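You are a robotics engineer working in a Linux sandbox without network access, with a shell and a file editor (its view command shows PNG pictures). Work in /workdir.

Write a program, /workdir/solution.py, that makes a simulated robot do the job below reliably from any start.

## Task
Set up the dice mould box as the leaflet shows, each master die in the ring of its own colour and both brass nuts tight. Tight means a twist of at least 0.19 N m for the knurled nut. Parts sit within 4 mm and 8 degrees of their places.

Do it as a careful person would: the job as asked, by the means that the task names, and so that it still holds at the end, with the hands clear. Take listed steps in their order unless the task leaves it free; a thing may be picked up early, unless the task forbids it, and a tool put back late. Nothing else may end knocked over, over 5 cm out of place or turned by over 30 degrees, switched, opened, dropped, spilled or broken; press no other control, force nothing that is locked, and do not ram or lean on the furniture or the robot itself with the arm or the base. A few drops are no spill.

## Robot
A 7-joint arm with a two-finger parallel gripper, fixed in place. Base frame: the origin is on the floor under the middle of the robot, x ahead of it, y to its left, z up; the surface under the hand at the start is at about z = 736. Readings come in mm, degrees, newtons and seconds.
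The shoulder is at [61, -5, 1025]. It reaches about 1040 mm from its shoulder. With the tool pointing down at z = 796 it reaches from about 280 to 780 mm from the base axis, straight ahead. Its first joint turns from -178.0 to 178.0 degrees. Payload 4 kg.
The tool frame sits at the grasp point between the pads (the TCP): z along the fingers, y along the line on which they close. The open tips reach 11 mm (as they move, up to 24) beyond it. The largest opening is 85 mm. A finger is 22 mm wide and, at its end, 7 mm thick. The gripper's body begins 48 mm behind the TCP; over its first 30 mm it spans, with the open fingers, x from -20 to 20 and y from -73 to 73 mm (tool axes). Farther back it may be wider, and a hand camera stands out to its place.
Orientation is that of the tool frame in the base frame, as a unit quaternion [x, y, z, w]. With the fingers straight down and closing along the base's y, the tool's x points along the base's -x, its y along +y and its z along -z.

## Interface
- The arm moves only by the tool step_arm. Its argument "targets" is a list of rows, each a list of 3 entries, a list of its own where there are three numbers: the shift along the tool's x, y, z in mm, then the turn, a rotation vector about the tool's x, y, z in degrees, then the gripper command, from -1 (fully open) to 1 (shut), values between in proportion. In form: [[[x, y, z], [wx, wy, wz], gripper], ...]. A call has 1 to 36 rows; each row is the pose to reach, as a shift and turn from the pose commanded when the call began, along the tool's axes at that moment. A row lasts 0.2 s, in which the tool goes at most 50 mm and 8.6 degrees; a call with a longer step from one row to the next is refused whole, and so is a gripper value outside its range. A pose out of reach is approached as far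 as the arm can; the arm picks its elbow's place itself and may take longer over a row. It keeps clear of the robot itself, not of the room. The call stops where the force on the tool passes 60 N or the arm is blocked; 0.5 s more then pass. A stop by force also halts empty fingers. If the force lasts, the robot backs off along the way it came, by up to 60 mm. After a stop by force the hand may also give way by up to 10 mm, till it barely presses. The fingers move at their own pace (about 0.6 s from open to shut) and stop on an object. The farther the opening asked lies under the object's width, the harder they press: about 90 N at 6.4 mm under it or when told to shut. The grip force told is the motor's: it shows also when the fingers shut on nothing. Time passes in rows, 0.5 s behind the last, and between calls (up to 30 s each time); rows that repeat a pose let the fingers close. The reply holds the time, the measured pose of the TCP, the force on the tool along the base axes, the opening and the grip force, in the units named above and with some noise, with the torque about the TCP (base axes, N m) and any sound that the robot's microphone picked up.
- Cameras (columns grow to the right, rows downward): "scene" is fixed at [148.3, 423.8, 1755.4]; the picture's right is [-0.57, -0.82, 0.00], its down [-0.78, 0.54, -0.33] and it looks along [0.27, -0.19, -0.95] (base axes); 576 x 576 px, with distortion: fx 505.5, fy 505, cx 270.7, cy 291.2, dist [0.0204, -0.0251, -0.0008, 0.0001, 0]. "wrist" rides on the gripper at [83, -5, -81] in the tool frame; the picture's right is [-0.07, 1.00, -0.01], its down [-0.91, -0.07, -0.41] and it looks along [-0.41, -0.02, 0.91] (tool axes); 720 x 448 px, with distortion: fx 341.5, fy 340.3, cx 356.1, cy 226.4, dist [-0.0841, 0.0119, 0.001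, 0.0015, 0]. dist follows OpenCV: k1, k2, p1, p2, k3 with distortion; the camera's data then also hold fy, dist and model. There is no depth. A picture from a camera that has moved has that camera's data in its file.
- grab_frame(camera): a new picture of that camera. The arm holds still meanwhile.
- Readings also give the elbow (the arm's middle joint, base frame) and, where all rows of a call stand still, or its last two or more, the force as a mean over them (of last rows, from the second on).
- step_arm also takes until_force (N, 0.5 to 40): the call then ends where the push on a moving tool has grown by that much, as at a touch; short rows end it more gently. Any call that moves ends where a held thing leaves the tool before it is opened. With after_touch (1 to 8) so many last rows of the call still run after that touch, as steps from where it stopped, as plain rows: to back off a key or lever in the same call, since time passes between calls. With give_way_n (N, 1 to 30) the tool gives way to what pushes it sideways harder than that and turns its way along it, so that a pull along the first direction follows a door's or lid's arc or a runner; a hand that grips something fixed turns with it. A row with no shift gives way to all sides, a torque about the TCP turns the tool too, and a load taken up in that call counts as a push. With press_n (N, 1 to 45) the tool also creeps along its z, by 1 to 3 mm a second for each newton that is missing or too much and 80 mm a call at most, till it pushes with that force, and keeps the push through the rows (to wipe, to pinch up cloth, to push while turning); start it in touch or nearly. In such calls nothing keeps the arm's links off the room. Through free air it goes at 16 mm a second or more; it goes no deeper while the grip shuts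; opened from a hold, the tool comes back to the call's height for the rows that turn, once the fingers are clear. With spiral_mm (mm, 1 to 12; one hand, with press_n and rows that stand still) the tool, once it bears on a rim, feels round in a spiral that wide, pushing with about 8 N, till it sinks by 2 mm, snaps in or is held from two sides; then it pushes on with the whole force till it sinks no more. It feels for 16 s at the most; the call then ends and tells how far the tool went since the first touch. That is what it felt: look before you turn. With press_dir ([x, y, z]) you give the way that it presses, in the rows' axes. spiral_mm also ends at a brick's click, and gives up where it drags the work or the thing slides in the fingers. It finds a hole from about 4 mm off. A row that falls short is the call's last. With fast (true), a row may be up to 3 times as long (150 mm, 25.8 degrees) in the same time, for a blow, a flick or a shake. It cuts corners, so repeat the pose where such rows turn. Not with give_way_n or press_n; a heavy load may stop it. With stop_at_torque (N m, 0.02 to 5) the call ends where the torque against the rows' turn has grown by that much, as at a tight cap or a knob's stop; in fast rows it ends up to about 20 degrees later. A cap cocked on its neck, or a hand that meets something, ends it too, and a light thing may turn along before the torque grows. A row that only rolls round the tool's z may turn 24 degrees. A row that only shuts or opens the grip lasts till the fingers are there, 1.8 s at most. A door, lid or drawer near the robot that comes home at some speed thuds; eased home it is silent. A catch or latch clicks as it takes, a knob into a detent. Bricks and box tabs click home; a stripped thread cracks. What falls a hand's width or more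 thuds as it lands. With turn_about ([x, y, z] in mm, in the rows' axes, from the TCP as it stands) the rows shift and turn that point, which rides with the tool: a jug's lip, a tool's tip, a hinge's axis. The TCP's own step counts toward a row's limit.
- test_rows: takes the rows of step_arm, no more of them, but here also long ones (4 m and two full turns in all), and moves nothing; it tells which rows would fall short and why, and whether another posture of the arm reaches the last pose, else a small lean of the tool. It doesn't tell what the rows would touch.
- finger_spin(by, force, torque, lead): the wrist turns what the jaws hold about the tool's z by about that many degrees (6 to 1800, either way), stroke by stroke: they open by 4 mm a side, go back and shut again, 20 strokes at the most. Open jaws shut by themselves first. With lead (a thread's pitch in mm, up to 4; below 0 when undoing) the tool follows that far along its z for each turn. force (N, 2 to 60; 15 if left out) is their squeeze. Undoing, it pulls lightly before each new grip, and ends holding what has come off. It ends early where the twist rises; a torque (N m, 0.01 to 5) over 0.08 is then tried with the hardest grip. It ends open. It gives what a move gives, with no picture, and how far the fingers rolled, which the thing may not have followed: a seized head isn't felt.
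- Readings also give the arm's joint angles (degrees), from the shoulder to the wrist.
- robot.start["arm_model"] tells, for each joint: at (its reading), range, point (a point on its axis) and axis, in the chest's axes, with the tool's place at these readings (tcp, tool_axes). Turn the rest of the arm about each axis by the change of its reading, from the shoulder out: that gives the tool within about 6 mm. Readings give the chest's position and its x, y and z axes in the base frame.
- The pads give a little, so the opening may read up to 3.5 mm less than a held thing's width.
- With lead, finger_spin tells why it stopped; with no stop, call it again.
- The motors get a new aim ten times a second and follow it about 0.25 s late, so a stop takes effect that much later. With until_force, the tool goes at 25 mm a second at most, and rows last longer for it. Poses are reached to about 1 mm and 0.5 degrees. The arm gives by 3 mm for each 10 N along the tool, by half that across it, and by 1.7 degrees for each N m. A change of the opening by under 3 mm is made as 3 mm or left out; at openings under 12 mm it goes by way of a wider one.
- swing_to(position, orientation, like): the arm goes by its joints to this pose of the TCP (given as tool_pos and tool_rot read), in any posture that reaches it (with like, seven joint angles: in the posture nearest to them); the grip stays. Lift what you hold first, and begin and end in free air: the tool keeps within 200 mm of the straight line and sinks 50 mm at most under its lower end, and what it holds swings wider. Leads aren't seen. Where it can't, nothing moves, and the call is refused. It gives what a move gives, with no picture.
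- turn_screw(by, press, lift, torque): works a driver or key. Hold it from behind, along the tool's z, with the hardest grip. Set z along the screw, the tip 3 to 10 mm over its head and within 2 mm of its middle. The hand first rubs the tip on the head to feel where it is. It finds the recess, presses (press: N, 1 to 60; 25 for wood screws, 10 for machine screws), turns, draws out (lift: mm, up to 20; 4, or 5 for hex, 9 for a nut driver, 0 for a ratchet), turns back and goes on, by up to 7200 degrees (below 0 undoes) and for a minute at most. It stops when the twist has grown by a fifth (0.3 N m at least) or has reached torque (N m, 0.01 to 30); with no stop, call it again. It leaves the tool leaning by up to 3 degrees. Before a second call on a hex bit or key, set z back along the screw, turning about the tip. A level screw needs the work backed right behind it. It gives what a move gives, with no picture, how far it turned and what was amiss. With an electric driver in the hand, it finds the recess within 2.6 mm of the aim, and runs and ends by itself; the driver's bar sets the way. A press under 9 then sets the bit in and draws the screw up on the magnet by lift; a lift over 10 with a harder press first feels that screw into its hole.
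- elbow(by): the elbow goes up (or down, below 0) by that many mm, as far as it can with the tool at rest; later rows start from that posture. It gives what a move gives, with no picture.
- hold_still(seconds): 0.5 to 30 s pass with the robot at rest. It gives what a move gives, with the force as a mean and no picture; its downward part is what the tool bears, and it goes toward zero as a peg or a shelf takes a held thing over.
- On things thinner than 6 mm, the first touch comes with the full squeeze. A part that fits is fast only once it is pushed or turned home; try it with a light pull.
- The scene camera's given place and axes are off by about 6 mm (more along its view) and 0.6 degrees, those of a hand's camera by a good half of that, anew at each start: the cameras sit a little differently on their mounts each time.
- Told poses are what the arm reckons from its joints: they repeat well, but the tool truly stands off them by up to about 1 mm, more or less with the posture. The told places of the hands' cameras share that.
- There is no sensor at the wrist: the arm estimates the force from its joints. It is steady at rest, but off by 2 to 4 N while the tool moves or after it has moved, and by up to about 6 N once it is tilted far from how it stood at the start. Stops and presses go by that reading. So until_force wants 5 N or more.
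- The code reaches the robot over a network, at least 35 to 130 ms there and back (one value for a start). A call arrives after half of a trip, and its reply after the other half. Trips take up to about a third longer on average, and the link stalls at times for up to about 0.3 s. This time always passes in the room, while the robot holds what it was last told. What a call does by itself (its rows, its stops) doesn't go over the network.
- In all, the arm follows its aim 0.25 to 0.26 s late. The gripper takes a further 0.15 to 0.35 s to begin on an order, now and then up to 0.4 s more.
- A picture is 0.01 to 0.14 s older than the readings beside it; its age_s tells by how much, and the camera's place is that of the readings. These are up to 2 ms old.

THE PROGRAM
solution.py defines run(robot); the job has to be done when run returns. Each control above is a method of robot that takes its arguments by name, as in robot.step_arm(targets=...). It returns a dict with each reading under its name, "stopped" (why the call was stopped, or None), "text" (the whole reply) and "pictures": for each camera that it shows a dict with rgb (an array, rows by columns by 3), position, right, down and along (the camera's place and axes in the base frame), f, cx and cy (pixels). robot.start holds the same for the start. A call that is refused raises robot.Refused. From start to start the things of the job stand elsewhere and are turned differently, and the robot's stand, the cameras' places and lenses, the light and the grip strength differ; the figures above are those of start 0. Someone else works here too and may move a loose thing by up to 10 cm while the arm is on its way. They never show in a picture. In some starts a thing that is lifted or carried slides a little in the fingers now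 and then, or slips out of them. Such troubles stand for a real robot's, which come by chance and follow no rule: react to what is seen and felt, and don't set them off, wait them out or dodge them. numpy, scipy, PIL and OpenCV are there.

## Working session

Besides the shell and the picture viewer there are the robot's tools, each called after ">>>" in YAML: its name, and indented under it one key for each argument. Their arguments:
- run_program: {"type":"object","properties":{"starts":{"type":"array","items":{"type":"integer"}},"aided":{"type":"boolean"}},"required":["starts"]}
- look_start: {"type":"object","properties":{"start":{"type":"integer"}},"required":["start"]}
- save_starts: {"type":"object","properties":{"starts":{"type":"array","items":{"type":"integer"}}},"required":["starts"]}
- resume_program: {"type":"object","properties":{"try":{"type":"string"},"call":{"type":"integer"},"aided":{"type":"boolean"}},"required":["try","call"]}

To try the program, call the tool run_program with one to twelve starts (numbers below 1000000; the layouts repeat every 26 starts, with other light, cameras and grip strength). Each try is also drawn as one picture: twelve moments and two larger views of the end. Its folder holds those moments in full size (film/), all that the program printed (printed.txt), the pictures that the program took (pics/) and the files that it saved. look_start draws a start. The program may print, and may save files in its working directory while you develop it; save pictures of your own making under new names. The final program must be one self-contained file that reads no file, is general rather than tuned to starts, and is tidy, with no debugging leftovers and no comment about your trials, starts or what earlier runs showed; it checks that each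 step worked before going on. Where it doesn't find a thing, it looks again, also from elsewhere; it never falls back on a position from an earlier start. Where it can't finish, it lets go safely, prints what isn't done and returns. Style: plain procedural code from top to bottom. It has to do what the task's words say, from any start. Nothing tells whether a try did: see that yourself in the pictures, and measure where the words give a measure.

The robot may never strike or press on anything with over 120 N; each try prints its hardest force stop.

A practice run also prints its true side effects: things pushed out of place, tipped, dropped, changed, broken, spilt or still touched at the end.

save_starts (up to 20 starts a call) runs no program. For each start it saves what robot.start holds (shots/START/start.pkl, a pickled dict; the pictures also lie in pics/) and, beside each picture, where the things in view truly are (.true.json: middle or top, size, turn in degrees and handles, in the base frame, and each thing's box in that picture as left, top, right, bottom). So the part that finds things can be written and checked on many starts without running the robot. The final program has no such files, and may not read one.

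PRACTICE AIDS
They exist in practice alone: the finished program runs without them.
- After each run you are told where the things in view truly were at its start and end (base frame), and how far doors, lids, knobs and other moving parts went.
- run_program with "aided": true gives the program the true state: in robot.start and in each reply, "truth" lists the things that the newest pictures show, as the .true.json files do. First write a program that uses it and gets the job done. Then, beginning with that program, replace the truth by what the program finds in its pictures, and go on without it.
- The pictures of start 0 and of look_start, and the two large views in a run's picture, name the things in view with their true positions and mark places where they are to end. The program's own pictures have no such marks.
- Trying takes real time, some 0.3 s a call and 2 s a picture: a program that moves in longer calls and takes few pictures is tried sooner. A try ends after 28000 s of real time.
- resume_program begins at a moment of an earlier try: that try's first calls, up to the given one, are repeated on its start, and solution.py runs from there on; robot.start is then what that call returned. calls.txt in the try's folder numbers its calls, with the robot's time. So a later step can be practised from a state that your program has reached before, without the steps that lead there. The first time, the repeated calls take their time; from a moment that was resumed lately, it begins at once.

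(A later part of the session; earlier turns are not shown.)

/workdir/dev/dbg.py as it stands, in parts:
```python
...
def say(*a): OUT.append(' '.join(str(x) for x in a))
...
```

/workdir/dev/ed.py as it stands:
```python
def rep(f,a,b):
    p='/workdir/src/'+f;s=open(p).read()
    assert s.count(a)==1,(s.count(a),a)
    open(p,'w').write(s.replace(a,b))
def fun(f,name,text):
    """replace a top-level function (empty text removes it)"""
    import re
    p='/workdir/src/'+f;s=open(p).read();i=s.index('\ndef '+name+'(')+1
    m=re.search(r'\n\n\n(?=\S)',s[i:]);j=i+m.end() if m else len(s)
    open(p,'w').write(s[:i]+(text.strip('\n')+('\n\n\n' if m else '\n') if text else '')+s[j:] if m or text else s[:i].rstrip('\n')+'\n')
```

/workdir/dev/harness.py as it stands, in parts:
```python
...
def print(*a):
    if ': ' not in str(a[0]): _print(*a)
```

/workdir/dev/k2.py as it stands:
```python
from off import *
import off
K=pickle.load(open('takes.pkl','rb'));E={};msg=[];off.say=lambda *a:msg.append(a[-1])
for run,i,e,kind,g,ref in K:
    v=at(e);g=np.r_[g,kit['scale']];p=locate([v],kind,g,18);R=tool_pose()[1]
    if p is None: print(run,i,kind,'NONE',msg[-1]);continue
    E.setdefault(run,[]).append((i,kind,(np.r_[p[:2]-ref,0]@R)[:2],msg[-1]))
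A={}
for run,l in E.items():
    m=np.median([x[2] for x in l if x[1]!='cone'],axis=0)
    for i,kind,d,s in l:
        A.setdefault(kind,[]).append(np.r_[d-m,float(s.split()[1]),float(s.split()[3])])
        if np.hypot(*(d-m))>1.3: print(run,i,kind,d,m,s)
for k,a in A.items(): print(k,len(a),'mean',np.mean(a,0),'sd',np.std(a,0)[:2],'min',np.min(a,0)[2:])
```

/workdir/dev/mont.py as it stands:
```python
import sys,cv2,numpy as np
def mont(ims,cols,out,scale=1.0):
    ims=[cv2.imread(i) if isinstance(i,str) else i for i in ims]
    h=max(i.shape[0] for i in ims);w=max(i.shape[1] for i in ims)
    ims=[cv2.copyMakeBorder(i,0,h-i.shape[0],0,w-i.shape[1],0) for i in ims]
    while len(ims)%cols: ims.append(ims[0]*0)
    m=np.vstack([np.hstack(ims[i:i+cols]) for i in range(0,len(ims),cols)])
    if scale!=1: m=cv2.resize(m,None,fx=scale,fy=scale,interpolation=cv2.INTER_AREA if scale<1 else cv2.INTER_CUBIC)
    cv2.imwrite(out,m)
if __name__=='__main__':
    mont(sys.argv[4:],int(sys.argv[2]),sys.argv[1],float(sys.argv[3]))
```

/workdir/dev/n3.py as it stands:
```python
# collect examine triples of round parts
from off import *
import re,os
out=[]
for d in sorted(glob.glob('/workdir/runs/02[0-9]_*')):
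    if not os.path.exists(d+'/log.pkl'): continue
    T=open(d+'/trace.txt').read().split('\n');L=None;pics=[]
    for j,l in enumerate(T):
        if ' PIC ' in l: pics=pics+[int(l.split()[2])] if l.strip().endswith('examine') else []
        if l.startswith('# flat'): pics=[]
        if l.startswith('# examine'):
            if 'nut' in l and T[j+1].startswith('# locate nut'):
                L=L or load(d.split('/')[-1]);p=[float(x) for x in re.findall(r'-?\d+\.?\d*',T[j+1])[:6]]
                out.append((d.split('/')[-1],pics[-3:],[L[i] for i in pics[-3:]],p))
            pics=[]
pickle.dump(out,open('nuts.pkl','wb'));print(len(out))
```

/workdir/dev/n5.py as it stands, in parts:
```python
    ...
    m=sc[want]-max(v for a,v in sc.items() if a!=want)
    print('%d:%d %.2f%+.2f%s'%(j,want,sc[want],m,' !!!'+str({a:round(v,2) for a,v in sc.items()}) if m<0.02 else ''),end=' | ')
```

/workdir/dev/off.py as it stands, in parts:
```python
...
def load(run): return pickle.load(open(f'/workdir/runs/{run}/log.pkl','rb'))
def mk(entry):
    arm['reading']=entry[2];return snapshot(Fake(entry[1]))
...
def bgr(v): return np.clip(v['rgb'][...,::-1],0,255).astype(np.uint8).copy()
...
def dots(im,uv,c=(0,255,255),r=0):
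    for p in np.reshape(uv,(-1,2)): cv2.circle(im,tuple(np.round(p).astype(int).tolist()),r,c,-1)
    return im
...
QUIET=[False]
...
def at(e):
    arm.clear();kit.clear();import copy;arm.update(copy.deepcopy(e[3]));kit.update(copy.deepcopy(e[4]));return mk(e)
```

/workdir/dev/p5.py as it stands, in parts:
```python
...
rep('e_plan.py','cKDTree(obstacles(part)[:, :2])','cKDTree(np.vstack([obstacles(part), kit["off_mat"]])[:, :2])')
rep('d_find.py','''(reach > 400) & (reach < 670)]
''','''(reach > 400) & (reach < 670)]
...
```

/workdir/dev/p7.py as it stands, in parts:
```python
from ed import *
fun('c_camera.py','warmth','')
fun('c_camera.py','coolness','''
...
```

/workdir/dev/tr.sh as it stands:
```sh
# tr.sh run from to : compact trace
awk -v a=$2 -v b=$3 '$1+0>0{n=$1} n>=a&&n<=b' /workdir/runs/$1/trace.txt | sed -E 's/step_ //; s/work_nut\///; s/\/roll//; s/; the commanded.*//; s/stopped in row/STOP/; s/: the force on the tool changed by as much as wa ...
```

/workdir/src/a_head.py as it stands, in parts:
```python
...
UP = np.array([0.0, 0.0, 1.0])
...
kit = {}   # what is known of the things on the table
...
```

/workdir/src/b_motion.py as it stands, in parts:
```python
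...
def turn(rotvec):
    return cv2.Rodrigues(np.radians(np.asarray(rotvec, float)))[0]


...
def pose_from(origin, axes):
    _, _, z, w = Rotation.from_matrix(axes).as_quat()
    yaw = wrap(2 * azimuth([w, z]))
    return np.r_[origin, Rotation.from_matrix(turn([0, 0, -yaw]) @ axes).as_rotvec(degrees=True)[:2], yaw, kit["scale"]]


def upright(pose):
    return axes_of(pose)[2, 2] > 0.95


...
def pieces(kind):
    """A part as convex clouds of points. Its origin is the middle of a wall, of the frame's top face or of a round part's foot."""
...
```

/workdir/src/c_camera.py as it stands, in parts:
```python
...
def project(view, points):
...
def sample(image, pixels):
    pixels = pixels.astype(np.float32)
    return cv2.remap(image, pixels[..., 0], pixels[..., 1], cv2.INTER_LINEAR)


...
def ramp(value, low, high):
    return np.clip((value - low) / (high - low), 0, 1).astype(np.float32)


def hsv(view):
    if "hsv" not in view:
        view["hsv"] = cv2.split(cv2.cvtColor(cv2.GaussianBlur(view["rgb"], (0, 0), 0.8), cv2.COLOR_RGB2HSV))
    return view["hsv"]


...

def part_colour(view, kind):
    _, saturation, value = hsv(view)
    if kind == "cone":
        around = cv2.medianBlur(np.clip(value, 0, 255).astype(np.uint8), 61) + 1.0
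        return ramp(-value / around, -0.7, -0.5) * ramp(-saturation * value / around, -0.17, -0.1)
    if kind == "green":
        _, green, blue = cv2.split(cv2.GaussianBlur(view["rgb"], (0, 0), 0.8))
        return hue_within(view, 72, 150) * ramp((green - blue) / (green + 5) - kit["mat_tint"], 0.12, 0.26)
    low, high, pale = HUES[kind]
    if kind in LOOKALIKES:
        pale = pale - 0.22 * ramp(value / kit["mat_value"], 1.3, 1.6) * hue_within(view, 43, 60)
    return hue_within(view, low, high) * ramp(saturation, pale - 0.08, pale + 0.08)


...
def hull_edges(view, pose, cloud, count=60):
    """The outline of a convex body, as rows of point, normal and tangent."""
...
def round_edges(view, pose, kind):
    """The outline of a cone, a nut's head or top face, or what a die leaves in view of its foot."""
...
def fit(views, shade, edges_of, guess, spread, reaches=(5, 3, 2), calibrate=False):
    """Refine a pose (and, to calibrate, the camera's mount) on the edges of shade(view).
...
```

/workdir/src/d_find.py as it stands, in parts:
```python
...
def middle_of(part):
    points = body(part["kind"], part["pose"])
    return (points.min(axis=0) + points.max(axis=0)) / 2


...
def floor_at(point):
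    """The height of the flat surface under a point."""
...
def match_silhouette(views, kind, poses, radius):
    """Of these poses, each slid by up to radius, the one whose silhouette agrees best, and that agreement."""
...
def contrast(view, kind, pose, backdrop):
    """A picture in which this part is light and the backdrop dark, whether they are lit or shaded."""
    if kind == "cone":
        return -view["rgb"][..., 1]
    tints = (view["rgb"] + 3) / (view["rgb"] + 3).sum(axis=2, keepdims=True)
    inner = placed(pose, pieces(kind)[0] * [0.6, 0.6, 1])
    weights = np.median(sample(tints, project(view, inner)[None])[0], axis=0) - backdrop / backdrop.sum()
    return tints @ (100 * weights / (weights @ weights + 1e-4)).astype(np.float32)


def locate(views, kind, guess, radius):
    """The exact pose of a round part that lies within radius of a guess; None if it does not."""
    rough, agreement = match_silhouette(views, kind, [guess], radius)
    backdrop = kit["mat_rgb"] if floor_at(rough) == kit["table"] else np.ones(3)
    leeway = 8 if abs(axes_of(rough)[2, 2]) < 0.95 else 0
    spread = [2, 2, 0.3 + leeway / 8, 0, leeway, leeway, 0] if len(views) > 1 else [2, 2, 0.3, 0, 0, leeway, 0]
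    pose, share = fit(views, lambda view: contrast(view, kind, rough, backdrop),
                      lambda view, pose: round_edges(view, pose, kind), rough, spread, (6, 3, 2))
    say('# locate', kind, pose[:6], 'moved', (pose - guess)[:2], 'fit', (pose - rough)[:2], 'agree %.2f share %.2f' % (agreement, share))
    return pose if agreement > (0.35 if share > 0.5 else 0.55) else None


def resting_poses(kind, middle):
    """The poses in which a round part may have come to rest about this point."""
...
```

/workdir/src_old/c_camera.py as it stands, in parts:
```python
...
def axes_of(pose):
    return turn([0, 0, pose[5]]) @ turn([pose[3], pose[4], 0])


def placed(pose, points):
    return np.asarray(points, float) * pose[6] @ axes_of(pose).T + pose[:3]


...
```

```bash
cd /workdir/dev; python3 k1.py; python3 k2.py
```

```text
308
022_start106 55 cone NONE agree 0.54 share 0.42
028_start203 86 red NONE agree 0.49 share 0.42
028_start203 91 red NONE agree 0.49 share 0.47
028_start203 101 red NONE agree 0.49 share 0.42
028_start203 106 red NONE agree 0.50 share 0.42
028_start203 111 red NONE agree 0.49 share 0.46
028_start203 116 red NONE agree 0.50 share 0.46
028_start203 121 red NONE agree 0.49 share 0.46
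028_start203 126 red NONE agree 0.50 share 0.46
028_start203 159 cone NONE agree 0.47 share 0.42
028_start205 18 blue NONE agree 0.06 share 0.68
022_start101 82 nut [0.53 1.02] [-0.38 -0.07] agree 0.90 share 0.43
022_start102 34 yellow [-0.1  -1.62] [-0.17 -0.21] agree 0.83 share 0.94
022_start103 60 cone [-0.85  0.23] [ 0.67 -0.45] agree 0.75 share 0.84
022_start108 99 nut [-1.3   0.77] [0.05 0.23] agree 0.94 share 0.35
022_start109 91 nut [-2.1  -0.52] [-0.36 -0.28] agree 0.91 share 0.31
022_start109 101 nut [-1.68 -0.56] [-0.36 -0.28] agree 0.96 share 0.32
022_start110 87 nut [ 1.72 -0.19] [-0.01  0.53] agree 0.88 share 0.42
022_start110 93 nut [-1.31 -0.63] [-0.01  0.53] agree 0.97 share 0.47
022_start111 65 cone [10.72 -1.29] [0.1  0.02] agree 0.69 share 1.00
022_start111 108 nut [-1.29  0.46] [0.1  0.02] agree 0.92 share 0.35
022_start111 158 nut [-1.54 -0.09] [0.1  0.02] agree 0.92 share 0.35
022_start112 135 nut [-1.22  0.85] [-0.03  0.07] agree 0.90 share 0.33
028_start200 65 cone [-0.1  -1.63] [-0.32  0.31] agree 0.75 share 1.00
028_start201 218 nut [-2.12  0.12] [ 0.04 -0.03] agree 0.97 share 0.46
028_start201 223 nut [-2.55 -0.44] [ 0.04 -0.03] agree 1.01 share 0.42
028_start201 227 nut [-2.43  0.03] [ 0.04 -0.03] agree 0.92 share 0.36
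028_start201 242 nut [-1.79 -0.36] [ 0.04 -0.03] agree 0.93 share 0.33
028_start204 211 nut [-2.15  1.09] [-0.35  0.22] agree 1.00 share 0.31
028_start204 226 nut [-1.89  0.76] [-0.35  0.22] agree 0.96 share 0.32
028_start205 299 nut [-1.76 -0.73] [0.25 0.2 ] agree 0.90 share 0.32
028_start205 305 nut [-0.77 -1.67] [0.25 0.2 ] agree 1.04 share 0.39
028_start205 309 nut [1.67 0.41] [0.25 0.2 ] agree 1.00 share 0.24
028_start206 45 red [-1.1   0.08] [0.31 0.08] agree 0.79 share 0.89
028_start207 222 nut [-1.48  1.25] [-0.6   0.11] agree 0.91 share 0.32
028_start207 228 nut [-1.91  0.05] [-0.6   0.11] agree 0.91 share 0.42
purple 26 mean [-0.08  0.03  0.71  0.79] sd [0.38 0.39] min [0.61 0.54]
blue 24 mean [-0.09  0.04  0.85  0.82] sd [0.42 0.34] min [0.75 0.67]
pink 29 mean [ 0.31 -0.06  0.73  0.92] sd [0.33 0.35] min [0.65 0.7 ]
green 22 mean [-0.22  0.2   0.72  0.78] sd [0.39 0.32] min [0.46 0.53]
yellow 25 mean [ 0.46 -0.06  0.86  0.88] sd [0.4  0.41] min [0.81 0.55]
orange 22 mean [ 0.16 -0.07  0.84  0.87] sd [0.38 0.31] min [0.78 0.64]
red 27 mean [-0.29 -0.01  0.62  0.82] sd [0.44 0.33] min [0.48 0.62]
cone 89 mean [-0.19  0.02  0.75  0.92] sd [1.23 0.45] min [0.64 0.58]
nut 33 mean [-0.7   0.02  0.95  0.37] sd [1.19 0.65] min [0.88 0.24]
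```

```bash
cd /workdir/dev; python3 - <<'E'
from ed import *
rep('c_camera.py','''        around = cv2.medianBlur(np.clip(value, 0, 255).astype(np.uint8), 61) + 1.0
        return ramp(-value / around, -0.7, -0.5) * ramp(-saturation * value / around, -0.17, -0.1)
''','''        return cone_colour(view)
''')
rep('c_camera.py','''def part_colour(''','''def tinge(rgb):
    return (rgb[..., 1] - rgb[..., 0]) / (rgb[..., 1] + rgb[..., 0] + 8)


def cone_colour(view):
    """Dark and grey. On the mat its tinge tells a cone's shadow from the cone, and a gleam on the cone from the mat."""
    _, saturation, value = hsv(view)
    around = cv2.medianBlur(np.clip(view["rgb"], 0, 255).astype(np.uint8), 61) + np.float32(1)
    light = value / around.max(axis=2)
    grey = ramp(-saturation * light, -0.17, -0.1)
    dark = ramp(-light, -0.7, -0.5) * grey
    untinged = ramp(-tinge(cv2.GaussianBlur(view["rgb"], (0, 0), 0.8)) / np.maximum(tinge(around), 0.01), -0.7, -0.45)
    on_mat = ramp(tinge(around), 0.04, 0.08)
    return dark * (1 - on_mat) + on_mat * cv2.dilate(dark, np.ones((13, 13), np.uint8)) * grey * untinged * ramp(-light, -1.45, -1.25)


def part_colour(''')
rep('d_find.py','''        return -view["rgb"][..., 1]
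''','''        return -view["rgb"][..., 1]
    if kind == "nut" and upright(pose):
        return view["rgb"][..., 0] - 0.7 * view["rgb"][..., 2]
''')
fun('d_find.py','locate','''def locate(views, kind, guess, radius):
    """The exact pose of a round part that lies within radius of a guess; None if it does not."""
    rough, agreement = match_silhouette(views, kind, [guess], radius)
    backdrop = kit["mat_rgb"] if floor_at(rough) == kit["table"] else np.ones(3)
    leeway = 8 if abs(axes_of(rough)[2, 2]) < 0.95 else 0
    pose, share = max((fit(views, lambda view: contrast(view, kind, rough, backdrop), lambda view, pose: round_edges(view, pose, kind),
                           first, [2, 2, 0.3 + leeway / 8, 0, leeway, leeway, 0], (6, 3, 2))
                       for first in (rough, guess) if np.linalg.norm(first - rough) < 8), key=lambda result: result[1])
    say('# locate', kind, pose[:6], 'moved', (pose - guess)[:2], 'fit', (pose - rough)[:2], 'agree %.2f share %.2f' % (agreement, share))
    return pose if agreement > (0.35 if share > 0.5 else 0.5) else None
''')
E
python3 k2.py
```

```text
022_start101 47 cone NONE agree 0.24 share 1.00
022_start101 50 cone NONE agree 0.27 share 1.00
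022_start101 57 cone NONE agree 0.29 share 1.00
022_start101 60 cone NONE agree 0.31 share 0.96
022_start102 50 cone NONE agree 0.42 share 0.23
022_start102 54 cone NONE agree 0.36 share 0.17
022_start102 57 cone NONE agree 0.37 share 0.28
022_start102 61 cone NONE agree 0.35 share 0.22
022_start102 68 cone NONE agree 0.35 share 0.20
022_start103 50 cone NONE agree 0.34 share 0.15
022_start103 60 cone NONE agree 0.38 share 0.16
022_start104 55 cone NONE agree 0.33 share 0.20
022_start104 58 cone NONE agree 0.32 share 0.33
022_start104 61 cone NONE agree 0.33 share 0.20
022_start104 73 cone NONE agree 0.34 share 0.28
022_start106 55 cone NONE agree 0.43 share 0.21
022_start106 64 cone NONE agree 0.31 share 1.00
022_start108 47 cone NONE agree 0.27 share 0.24
022_start108 50 cone NONE agree 0.32 share 0.28
022_start108 53 cone NONE agree 0.31 share 1.00
022_start108 56 cone NONE agree 0.32 share 1.00
022_start109 60 cone NONE agree 0.37 share 0.20
022_start109 63 cone NONE agree 0.38 share 0.10
022_start109 66 cone NONE agree 0.35 share 0.91
022_start109 69 cone NONE agree 0.34 share 0.64
022_start110 56 cone NONE agree 0.35 share 0.16
022_start110 59 cone NONE agree 0.31 share 0.10
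022_start110 62 cone NONE agree 0.32 share 0.15
022_start110 65 cone NONE agree 0.34 share 0.17
022_start111 65 cone NONE agree 0.34 share 0.15
022_start111 68 cone NONE agree 0.26 share 0.20
022_start111 75 cone NONE agree 0.38 share 0.28
022_start111 78 cone NONE agree 0.39 share 0.23
022_start111 82 cone NONE agree 0.38 share 0.27
022_start112 72 cone NONE agree 0.30 share 0.32
022_start112 81 cone NONE agree 0.36 share 0.16
028_start200 65 cone NONE agree 0.30 share 0.16
028_start200 68 cone NONE agree 0.31 share 0.23
028_start201 87 cone NONE agree 0.33 share 0.10
028_start201 93 cone NONE agree 0.32 share 0.12
028_start201 96 cone NONE agree 0.38 share 0.24
028_start201 102 cone NONE agree 0.31 share 1.00
028_start201 129 cone NONE agree 0.32 share 0.08
028_start201 173 cone NONE agree 0.32 share 1.00
028_start203 131 cone NONE agree 0.32 share 0.88
028_start203 133 cone NONE agree 0.36 share 0.15
028_start203 137 cone NONE agree 0.33 share 0.85
028_start203 140 cone NONE agree 0.34 share 0.81
028_start203 150 cone NONE agree 0.32 share 1.00
028_start204 66 cone NONE agree 0.33 share 1.00
028_start204 79 cone NONE agree 0.30 share 1.00
028_start204 82 cone NONE agree 0.31 share 1.00
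028_start204 85 cone NONE agree 0.31 share 0.84
028_start204 90 cone NONE agree 0.31 share 0.84
028_start204 151 cone NONE agree 0.33 share 0.92
028_start205 18 blue NONE agree 0.06 share 0.68
028_start205 102 cone NONE agree 0.35 share 0.91
028_start205 105 cone NONE agree 0.32 share 0.95
028_start205 108 cone NONE agree 0.28 share 1.00
028_start206 50 cone NONE agree 0.34 share 0.13
028_start206 54 cone NONE agree 0.31 share 0.12
028_start206 57 cone NONE agree 0.34 share 0.12
028_start206 59 cone NONE agree 0.31 share 0.88
028_start206 76 cone NONE agree 0.30 share 1.00
028_start206 110 cone NONE agree 0.29 share 0.05
028_start207 92 cone NONE agree 0.27 share 0.15
028_start207 95 cone NONE agree 0.30 share 0.16
028_start207 101 cone NONE agree 0.27 share 0.07
028_start207 104 cone NONE agree 0.26 share 0.92
028_start207 109 cone NONE agree 0.25 share 0.96
022_start102 34 yellow [-0.1  -1.61] [-0.05 -0.17] agree 0.83 share 0.95
022_start108 88 nut [ 1.56 -0.22] [0.09 0.23] agree 1.01 share 0.97
028_start201 223 nut [-1.66 -0.26] [ 0.05 -0.06] agree 1.01 share 1.00
028_start201 227 nut [-1.65  0.14] [ 0.05 -0.06] agree 0.92 share 0.93
028_start203 159 cone [-2.85  0.09] [-0.   -0.33] agree 0.59 share 0.74
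028_start205 299 nut [-1.27 -0.79] [-0.    0.17] agree 0.90 share 0.93
028_start205 305 nut [-1.38 -1.34] [-0.    0.17] agree 1.04 share 1.00
028_start206 45 red [-1.1   0.08] [0.31 0.08] agree 0.79 share 0.89
purple 26 mean [-0.04  0.03  0.71  0.8 ] sd [0.36 0.39] min [0.61 0.54]
blue 24 mean [-0.04  0.03  0.85  0.83] sd [0.4  0.34] min [0.75 0.67]
pink 29 mean [ 0.32 -0.07  0.73  0.92] sd [0.34 0.35] min [0.65 0.7 ]
green 22 mean [-0.21  0.19  0.72  0.79] sd [0.4 0.3] min [0.46 0.53]
yellow 25 mean [ 0.53 -0.07  0.86  0.88] sd [0.37 0.4 ] min [0.81 0.55]
orange 22 mean [ 0.17 -0.07  0.84  0.87] sd [0.39 0.31] min [0.78 0.64]
red 35 mean [-0.21 -0.01  0.59  0.84] sd [0.4 0.3] min [0.48 0.62]
cone 22 mean [-0.26  0.11  0.46  0.9 ] sd [0.7  0.43] min [0.35 0.58]
nut 33 mean [-0.5  -0.03  0.95  0.96] sd [0.72 0.57] min [0.88 0.93]
```

```bash
cd /workdir/dev; cat > k3.py <<'E'
from off import *
K=[k for k in pickle.load(open('takes.pkl','rb')) if k[3]=='cone'];ims=[]
for run,i,e,kind,g,ref in K[::11]+[k for k in K if (k[0],k[1]) in (('022_start106',55),('028_start203',159))]:
    v=at(e);uv=project(v,np.r_[ref,g[2]+11]);G=np.stack(np.meshgrid(*[np.linspace(-45,45,130)]*2),-1)+uv
    for I in (np.clip(bgr(v)*1.8,0,255).astype(np.uint8),grey(tinge(cv2.GaussianBlur(v['rgb'],(0,0),.8))*3+.2),grey(cone_colour(v))): ims.append(sample(I,G))
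mont(ims,9,'/workdir/m1.png',1)
E
python3 k3.py
```

```text
(no output)
```

View /workdir/m1.png

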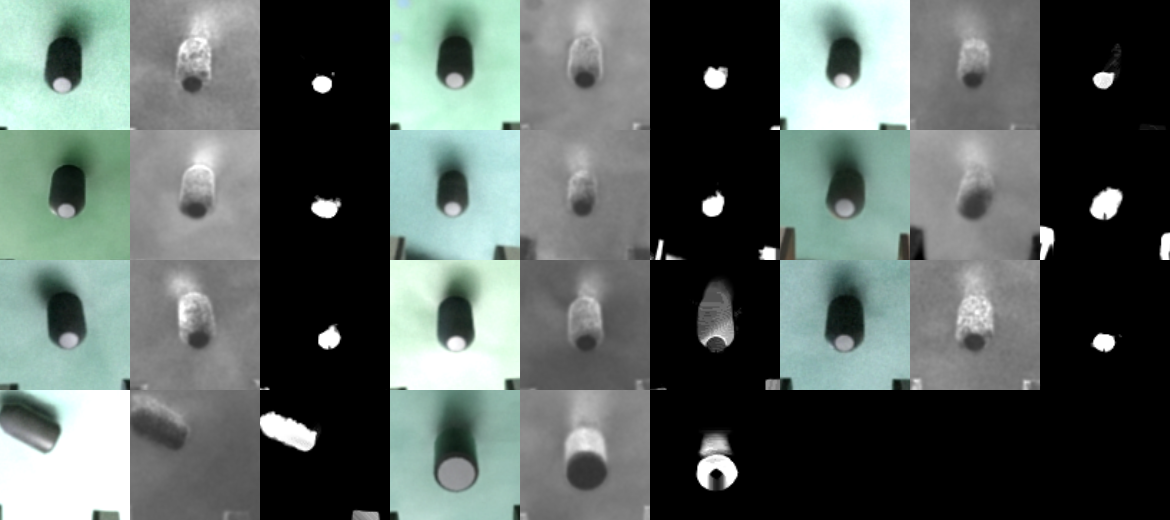

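```bash
cd /workdir/dev; python3 - <<'E'
from ed import *
fun('c_camera.py','cone_colour','''def cone_colour(view):
    """What is dark and grey, with any gleam on it that lacks the tinge of the mat around."""
    _, saturation, value = hsv(view)
    around = cv2.medianBlur(np.clip(view["rgb"], 0, 255).astype(np.uint8), 61) + np.float32(1)
    light = value / around.max(axis=2)
    grey = ramp(-saturation * light, -0.17, -0.1)
    dark = ramp(-light, -0.7, -0.5) * grey
    gleam = ramp(-tinge(cv2.GaussianBlur(view["rgb"], (0, 0), 0.8)) / np.maximum(tinge(around), 0.01), -0.6, -0.35) * \\
        ramp(tinge(around), 0.04, 0.08) * ramp(-light, -1.45, -1.25) * grey
    return np.maximum(dark, gleam * cv2.dilate(dark, np.ones((13, 13), np.uint8)))
''')
E
python3 k2.py | grep cone; sed "s/'nut' in l and T\[j+1\].startswith('# locate nut')/'cone' in l/; s/nuts.pkl/cones.pkl/" n3.py > n3c.py; python3 n3c.py
cat > n6.py <<'E'
from off import *
N=pickle.load(open('cones.pkl','rb'));ims=[];QUIET[0]=True;seen=[]
for j,(run,pics,E,p) in enumerate(N):
    if any(r==run and np.hypot(q[0]-p[0],q[1]-p[1])<8 and abs(q[5]-p[5])<15 for r,q in seen): continue
    seen.append((run,p));at(E[0]);V=[mk(e) for e in E];pose=np.r_[p,kit['scale']];mid=middle_of(dict(kind='cone',pose=pose))
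    best,a=match_silhouette(V,'cone',resting_poses('cone',mid),8);c=middle_of(dict(kind='cone',pose=best))
    flip=pose_from(2*c-best[:3],axes_of(best)@turn([0,180,0]));b=match_silhouette(V,'cone',[flip],8)[1]
    for v in V[:2]:
        uv=project(v,mid);im=sample(np.clip(bgr(v)*1.5,0,255).astype(np.uint8),np.stack(np.meshgrid(*[np.linspace(-22,22,80)]*2),-1)+uv);ims.append(dots(im,(project(v,placed(best,UP*26))-uv)*80/44+40,(0,0,255),1))
    cv2.putText(ims[-2],'%d p%d'%(j,best[4]),(0,11),0,.4,(255,0,0),1);cv2.putText(ims[-1],'%.2f%+.2f'%(a,a-b),(0,11),0,.38,(255,0,0),1)
mont(ims,16,'/workdir/m1.png',1)
E
python3 n6.py
```

```text
022_start106 55 cone [ 7.89 -8.13] [-0.57 -0.85] agree 0.56 share 0.43
022_start111 65 cone [10.71 -1.29] [0.1  0.02] agree 0.79 share 1.00
028_start200 65 cone [-0.11 -1.63] [-0.32  0.31] agree 0.83 share 1.00
028_start203 159 cone [-2.83  0.09] [-0.   -0.33] agree 0.66 share 0.74
cone 91 mean [-0.11 -0.06  0.83  0.91] sd [1.53 0.88] min [0.56 0.43]
94
```

View /workdir/m1.png

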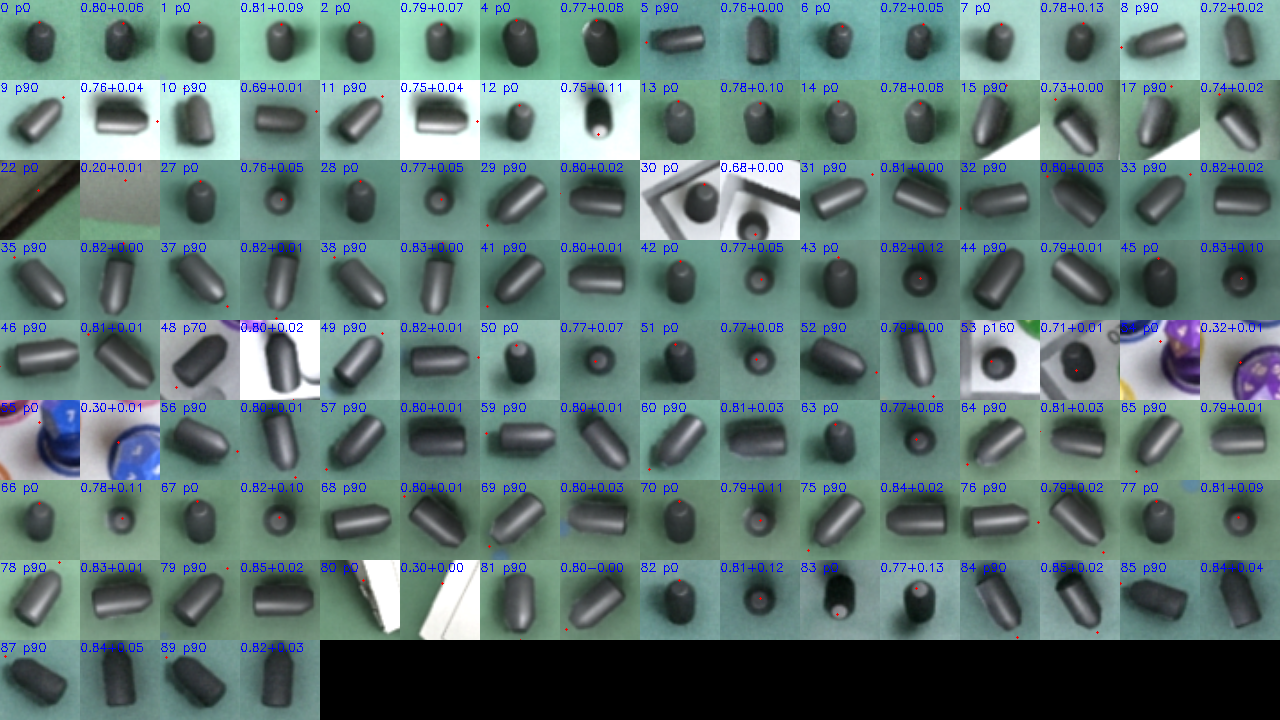

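```bash
cd /workdir/dev; cat > n7.py <<'E'
from off import *
N=pickle.load(open('cones.pkl','rb'));ims=[];QUIET[0]=True;seen=[]
def sharp(view,pose):
    "mean outward rise of the green channel along the outline"
    e=hull_edges(view,pose,pieces('cone')[0]);px=project(view,placed(pose,e[:,:3]));n=(project(view,placed(pose,e[:,:3]+.1*e[:,6:]))-px)[:,::-1]*[1,-1]
    n*=(np.sign((n*(px-px.mean(0))).sum(1))/(np.linalg.norm(n,axis=1)+1e-9))[:,None];I=shade(view)
    return (sample(I,(px-n)[None])-sample(I,(px+n)[None])).mean()
for j,(run,pics,E,p) in enumerate(N):
    if any(r==run and np.hypot(q[0]-p[0],q[1]-p[1])<8 and abs(q[5]-p[5])<15 for r,q in seen): continue
    seen.append((run,p));at(E[0]);V=[mk(e) for e in E];pose=np.r_[p,kit['scale']];mid=middle_of(dict(kind='cone',pose=pose))
    best,a=match_silhouette(V,'cone',resting_poses('cone',mid),8);c=middle_of(dict(kind='cone',pose=best))
    if a<.5: continue
    flip=pose_from(2*c-best[:3],turn([0,0,best[5]+180])@turn([0,180-best[4],0]));flip[3:6]=0,180-best[4],best[5]+180
    lee=8*(best[4]%180>0);out=[]
    for shade in (lambda v:-v['rgb'][...,1],lambda v:0.8*v['rgb'][...,0]-v['rgb'][...,1],lambda v:-40*np.log(np.maximum(v['rgb'][...,1]-0.7*v['rgb'][...,0],0)+5)):
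        F=[fit(V,shade,lambda v,q:round_edges(v,q,'cone'),g,[2,2,.3+lee/8,0,lee,lee,0],(4,3,2)) for g in (best,flip)]
        S=[np.mean([sharp(v,f[0]) for v in V]) for f in F];out+=[F[0][1]-F[1][1],S[0]/S[1]-1]
    print(j,'p%d'%best[4],*['%+.2f'%x for x in out],'%.2f'%max(F[0][1],F[1][1]),end='\n' if len(seen)%2 else '   | ')
    q=F[int(out[-1]<0)][0]
    for v in V[:2]:
        uv=project(v,mid);im=sample(np.clip(bgr(v)*1.5,0,255).astype(np.uint8),np.stack(np.meshgrid(*[np.linspace(-22,22,100)]*2),-1)+uv)
        if best[4] or out[-1]<0.05: ims.append(dots(im,(project(v,placed(q,UP*25))-uv)*100/44+50,(0,0,255),2));cv2.putText(ims[-1],'%d'%j,(0,11),0,.4,(255,0,0),1)
mont(ims,12,'/workdir/m1.png',1)
E
python3 n7.py
```

```text
0 p0 +0.35 +0.51 +0.32 +0.35 +0.22 +0.36 0.65
1 p0 +0.38 +0.58 +0.39 +0.42 +0.20 +0.38 0.59   | 2 p0 +0.39 +0.71 +0.39 +0.49 +0.10 +0.42 0.53
4 p0 +0.38 +0.81 +0.39 +0.68 +0.43 +0.68 0.83   | 5 p90 +0.24 +0.27 +0.25 +0.18 +0.18 +0.16 0.75
6 p0 +0.26 +0.53 +0.28 +0.38 +0.18 +0.34 0.62   | 7 p0 +0.49 +0.66 +0.36 +0.58 +0.22 +0.55 0.56
8 p90 +0.27 +0.30 +0.23 +0.18 +0.11 +0.17 0.64   | 9 p90 +0.31 +0.31 +0.28 +0.20 +0.17 +0.22 0.65
10 p90 +0.25 +0.21 +0.20 +0.15 +0.10 +0.16 0.64   | 11 p90 +0.26 +0.34 +0.24 +0.23 +0.17 +0.22 0.71
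12 p0 +0.10 +0.25 +0.14 +0.30 +0.06 +0.22 0.56   | 13 p0 +0.39 +0.96 +0.45 +0.77 +0.35 +0.78 0.70
14 p0 +0.37 +0.94 +0.43 +0.67 +0.26 +0.63 0.65   | 15 p90 -0.47 -0.13 -0.05 -0.07 -0.09 -0.12 0.55
17 p90 -0.22 -0.16 +0.05 -0.08 -0.12 -0.11 0.63   | 27 p0 +0.34 +0.65 +0.46 +0.45 +0.19 +0.42 0.60   | 28 p0 +0.32 +0.56 +0.30 +0.44 +0.12 +0.42 0.55
29 p90 +0.45 +1.15 +0.32 +0.28 +0.16 +0.25 0.75   | 30 p0 +0.06 +0.15 +0.03 +0.15 +0.13 +0.13 0.57
31 p90 +0.22 +0.37 +0.25 +0.26 +0.19 +0.25 0.78   | 32 p90 +0.32 +0.71 +0.33 +0.27 +0.18 +0.22 0.68
33 p90 +0.32 +0.42 +0.38 +0.28 +0.25 +0.27 0.77   | 35 p90 -0.59 -0.25 -0.68 -0.23 -0.29 -0.23 0.94
37 p90 +0.63 +0.36 +0.75 +0.32 +0.68 +0.32 0.90   | 38 p90 -0.58 -0.28 -0.32 -0.23 -0.30 -0.23 0.93
41 p90 +0.32 +0.38 +0.26 +0.24 +0.14 +0.23 0.78   | 42 p0 +0.27 +0.52 +0.25 +0.40 +0.17 +0.39 0.56
43 p0 +0.42 +0.87 +0.37 +0.81 +0.32 +0.75 0.67   | 44 p90 +0.26 +0.41 +0.29 +0.31 +0.16 +0.27 0.72
45 p0 +0.42 +0.89 +0.40 +0.75 +0.37 +0.72 0.78   | 46 p90 -0.62 -0.31 -0.39 -0.23 -0.39 -0.25 0.86
48 p70 +0.14 +0.01 +0.10 -0.03 +0.11 +0.00 0.63   | 49 p90 +0.46 +0.34 +0.40 +0.23 +0.34 +0.26 0.93
50 p0 +0.49 +0.60 +0.58 +0.50 +0.41 +0.41 0.64   | 51 p0 +0.43 +0.63 +0.46 +0.47 +0.26 +0.46 0.54
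52 p90 +0.26 +0.34 +0.19 +0.19 +0.15 +0.17 0.79   | 53 p160 +0.02 -0.02 +0.02 -0.01 +0.05 +0.01 0.59
56 p90 +0.75 +0.50 +0.30 +0.24 +0.28 +0.25 0.83   | 57 p90 +0.17 +0.25 +0.18 +0.20 +0.11 +0.17 0.68
59 p90 -0.26 -0.28 -0.26 -0.18 -0.23 -0.18 0.81   | 60 p90 +0.15 +0.23 +0.18 +0.19 +0.03 +0.14 0.67
63 p0 +0.33 +0.62 +0.41 +0.46 +0.25 +0.43 0.66   | 64 p90 +0.29 +0.85 +0.40 +0.94 +0.30 +0.28 0.72
65 p90 +0.29 +0.40 +0.33 +0.27 +0.17 +0.26 0.79   | 66 p0 +0.38 +0.80 +0.36 +0.62 +0.18 +0.53 0.60
67 p0 +0.33 +0.78 +0.34 +0.61 +0.43 +0.60 0.80   | 68 p90 +0.11 +0.26 -0.29 -0.17 -0.10 -0.17 0.73
69 p90 +0.23 +0.61 +0.36 +0.33 +0.22 +0.38 0.72   | 70 p0 +0.41 +0.90 +0.41 +0.73 +0.31 +0.62 0.72
75 p90 +0.34 +0.57 +0.30 +0.32 +0.24 +0.34 0.75   | 76 p90 +0.29 +0.63 +0.37 +0.50 +0.40 +0.52 0.78
77 p0 +0.34 +0.77 +0.35 +0.59 +0.34 +0.56 0.71   | 78 p90 +0.34 +0.48 +0.29 +0.30 +0.27 +0.34 0.86
79 p90 +0.32 +0.47 +0.25 +0.30 +0.25 +0.32 0.76   | 81 p90 +0.30 +0.39 +0.36 +0.26 +0.33 +0.26 0.82   | 82 p0 +0.34 +0.92 +0.33 +0.74 +0.38 +0.69 0.81
83 p0 +0.58 +0.67 +0.60 +0.71 +0.43 +0.59 0.77   | 84 p90 +0.72 +0.33 +0.62 +0.29 +0.54 +0.24 0.83
85 p90 +0.33 +0.39 +0.51 +0.29 +0.40 +0.29 0.78   | 87 p90 +0.36 +0.44 +0.33 +0.31 +0.42 +0.36 0.84
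89 p90 +0.31 +0.38 +0.26 +0.27 +0.26 +0.25 0.84   | 
```

View /workdir/m1.png

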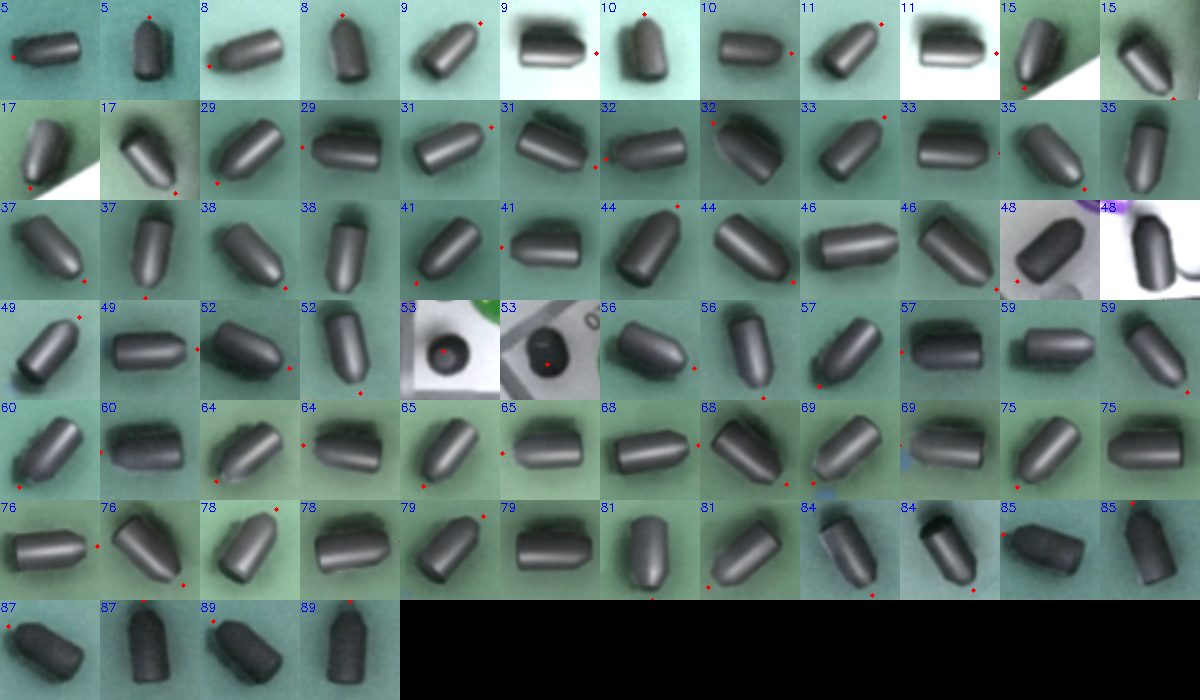

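```bash
cd /workdir; f() { sh dev/tr.sh $1 $2 $3 170 | grep -E "$4" | cut -c1-150; echo; }; f 028_start204 1156 1330 "^#" | grep -v "^# examine"; f 028_start203 1029 1150 "^# (flat|NOTE|SET|plan .* [0-9])"; f 028_start205 850 1035 "^# (flat|NOTE [di]|SET|plan .* [0-9])"
```

```text
# locate nut [ 367.79 -292.27  749.95    0.      0.      0.  ] moved [ 0.87 -0.17] fit [ 0.87 -0.17] agree 1.01 share 0.31
# plan nut 3.8 35.7 0.0 [ 171.8 -343.4  825.5] 62.2 [-28.53   0.     0.  ]
# locate nut [ 365.36 -292.25  749.99    0.      0.      0.  ] moved [-2.43  0.02] fit [-0.33  0.02] agree 0.99 share 0.31
# plate [ 0.28  0.05  0.21 -0.03] 0.97
# short -1.7 1 [-0.08  0.12  1.7 ]
# plate [ 0.04  0.63  0.21 -0.15] 1.0
# stands 0.94
##  fitting a nut 2551.2
# locate nut [ 324.43 -297.04  750.4     0.      0.      0.  ] moved [-0.17  0.41] fit [-0.17  0.41] agree 0.99 share 0.28
# plan nut 1.4 35.7 0.0 [ 234.6 -545.7  825.4] 287.0 [-48.33   0.     0.  ]
# locate nut [ 324.12 -297.45  750.47    0.      0.      0.  ] moved [-0.31 -0.4 ] fit [-0.31  0.3 ] agree 0.97 share 0.35
# NOTE injected drop of nut in swing_to
# SETBACK fitting a nut it slipped out of the fingers
# locate nut [ 280.89 -377.63  753.85    0.     41.28  208.1 ] moved [-0.35 -0.72] fit [-0.35 -0.72] agree 0.84 share 0.43
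# plan nut 8.7 35.7 51.3 [ 382.3 -356.8  750. ] -112.9 [-151.9   10.     0. ]
# locate nut [ 280.46 -378.91  753.92    0.     41.28  208.79] moved [-0.43 -1.28] fit [ 0.27 -0.58] agree 1.03 share 0.56
# locate nut [ 383.79 -355.64  749.96    0.      0.      0.  ] moved [ 1.08 -0.28] fit [ 1.08 -0.28] agree 1.02 share 0.37
# plan nut 1.4 35.7 0.0 [ 234.6 -545.7  825.4] 287.0 [-47.69   0.     0.  ]
# locate nut [ 381.93 -354.72  750.01    0.      0.      0.  ] moved [-1.86  0.92] fit [-0.46  0.22] agree 0.95 share 0.32
# plate [-0.08 -0.15  0.07  0.02] 0.97
# short -1.5 1 [-0.26  0.41  1.46]
# plate [ 0.11 -0.16  0.11 -0.01] 0.97
# stands 0.97
##  running the first nut down 2755.9
# plate [ 0.09 -0.07  0.06  0.01] 1.07
##  running the second nut down 2825.1
# plate [-0.58 -0.14  0.24 -0.66] 1.03

# NOTE injected drop of short wall in step_arm
# SETBACK fitting a short wall it slipped out of the fingers
# flat short wall [ 448.37 -238.38  747.73   69.11    0.63   85.5 ] agree 0.83 share 0.88
# NOTE drag [-30.07 -10.94   0.  ]
# flat short wall [ 448.24 -238.44  747.29   69.06    0.08   86.02] agree 0.84 share 0.88
# NOTE drag [-30.07 -10.94   0.  ]
# flat short wall [ 447.87 -238.49  746.25   70.51    0.14   86.47] agree 0.86 share 0.72
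# NOTE drag [-30.07 -10.94   0.  ]
# flat short wall [ 446.61 -238.38  747.06   69.14    0.43   86.05] agree 0.81 share 0.78
# NOTE drag [-32.   0.   0.]
# flat short wall [ 445.6  -238.28  747.1    71.62    1.04   85.89] agree 0.77 share 0.84
# plan short wall 31.8 67.2 -0.8 [ 424.  -471.3  737.3] -142.3 [-93.28   0.   -18.06]
# SETBACK fitting a short wall it slipped out of the fingers
# flat short wall [ 445.08 -238.72  746.53   72.19    0.58   85.53] agree 0.77 share 0.76
# NOTE drag [-32.   0.   0.]
# flat short wall [ 444.83 -238.34  745.69   72.46    0.07   86.29] agree 0.72 share 0.76
# NOTE drag [-32.   0.   0.]

# flat long wall [-342.6  -315.2   740.91   89.03   -0.86   29.34] agree 0.80 share 0.87
# plan long wall 6.0 67.6 70.0 [-385.7 -269.5  738.7] -213.8 [-151.21  -20.     -0.  ]
# flat long wall [-370.21 -273.68  737.73   91.88    0.09  148.05] agree 0.88 share 0.52
# NOTE drag [-16.   -27.71   0.  ]
# flat long wall [-387.46 -299.83  738.6    91.86   -1.22  149.91] agree 0.89 share 0.64
# plan long wall 49.0 67.6 64.2 [-385.7 -269.5  738.7] -213.8 [149.14 -25.    -1.86]
# plan long wall 22.5 67.6 -0.8 [-165.7 -399.5  738.7] -209.4 [149.14   0.    -1.86]
# NOTE injected drop of long wall in step_arm
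# SETBACK fitting a long wall it slipped out of the fingers
# flat long wall [-387.16 -279.14  738.55   91.42   -0.64  170.88] agree 0.87 share 0.53
# plan long wall 6.6 67.6 70.0 [-385.7 -269.5  738.7] -213.8 [170.47 -20.    -0.  ]
# flat long wall [-499.82 -380.61  778.33    0.    -12.78   44.  ] agree 0.10 share 0.06
# flat long wall [ 364.38 -895.56  792.23  116.22  -75.58   50.56] agree 0.17 share 0.09
# flat long wall [ 345.26 -846.35  827.69   -0.     91.27  163.64] agree 0.43 share 0.29
# flat long wall [ 313.69 -367.18  745.87    0.      2.22    4.68] agree 0.32 share 0.14
# flat long wall [-292.8  -629.34  833.54   -0.     91.58   60.83] agree 0.15 share 0.08
# SETBACK fitting a long wall it was not found
```

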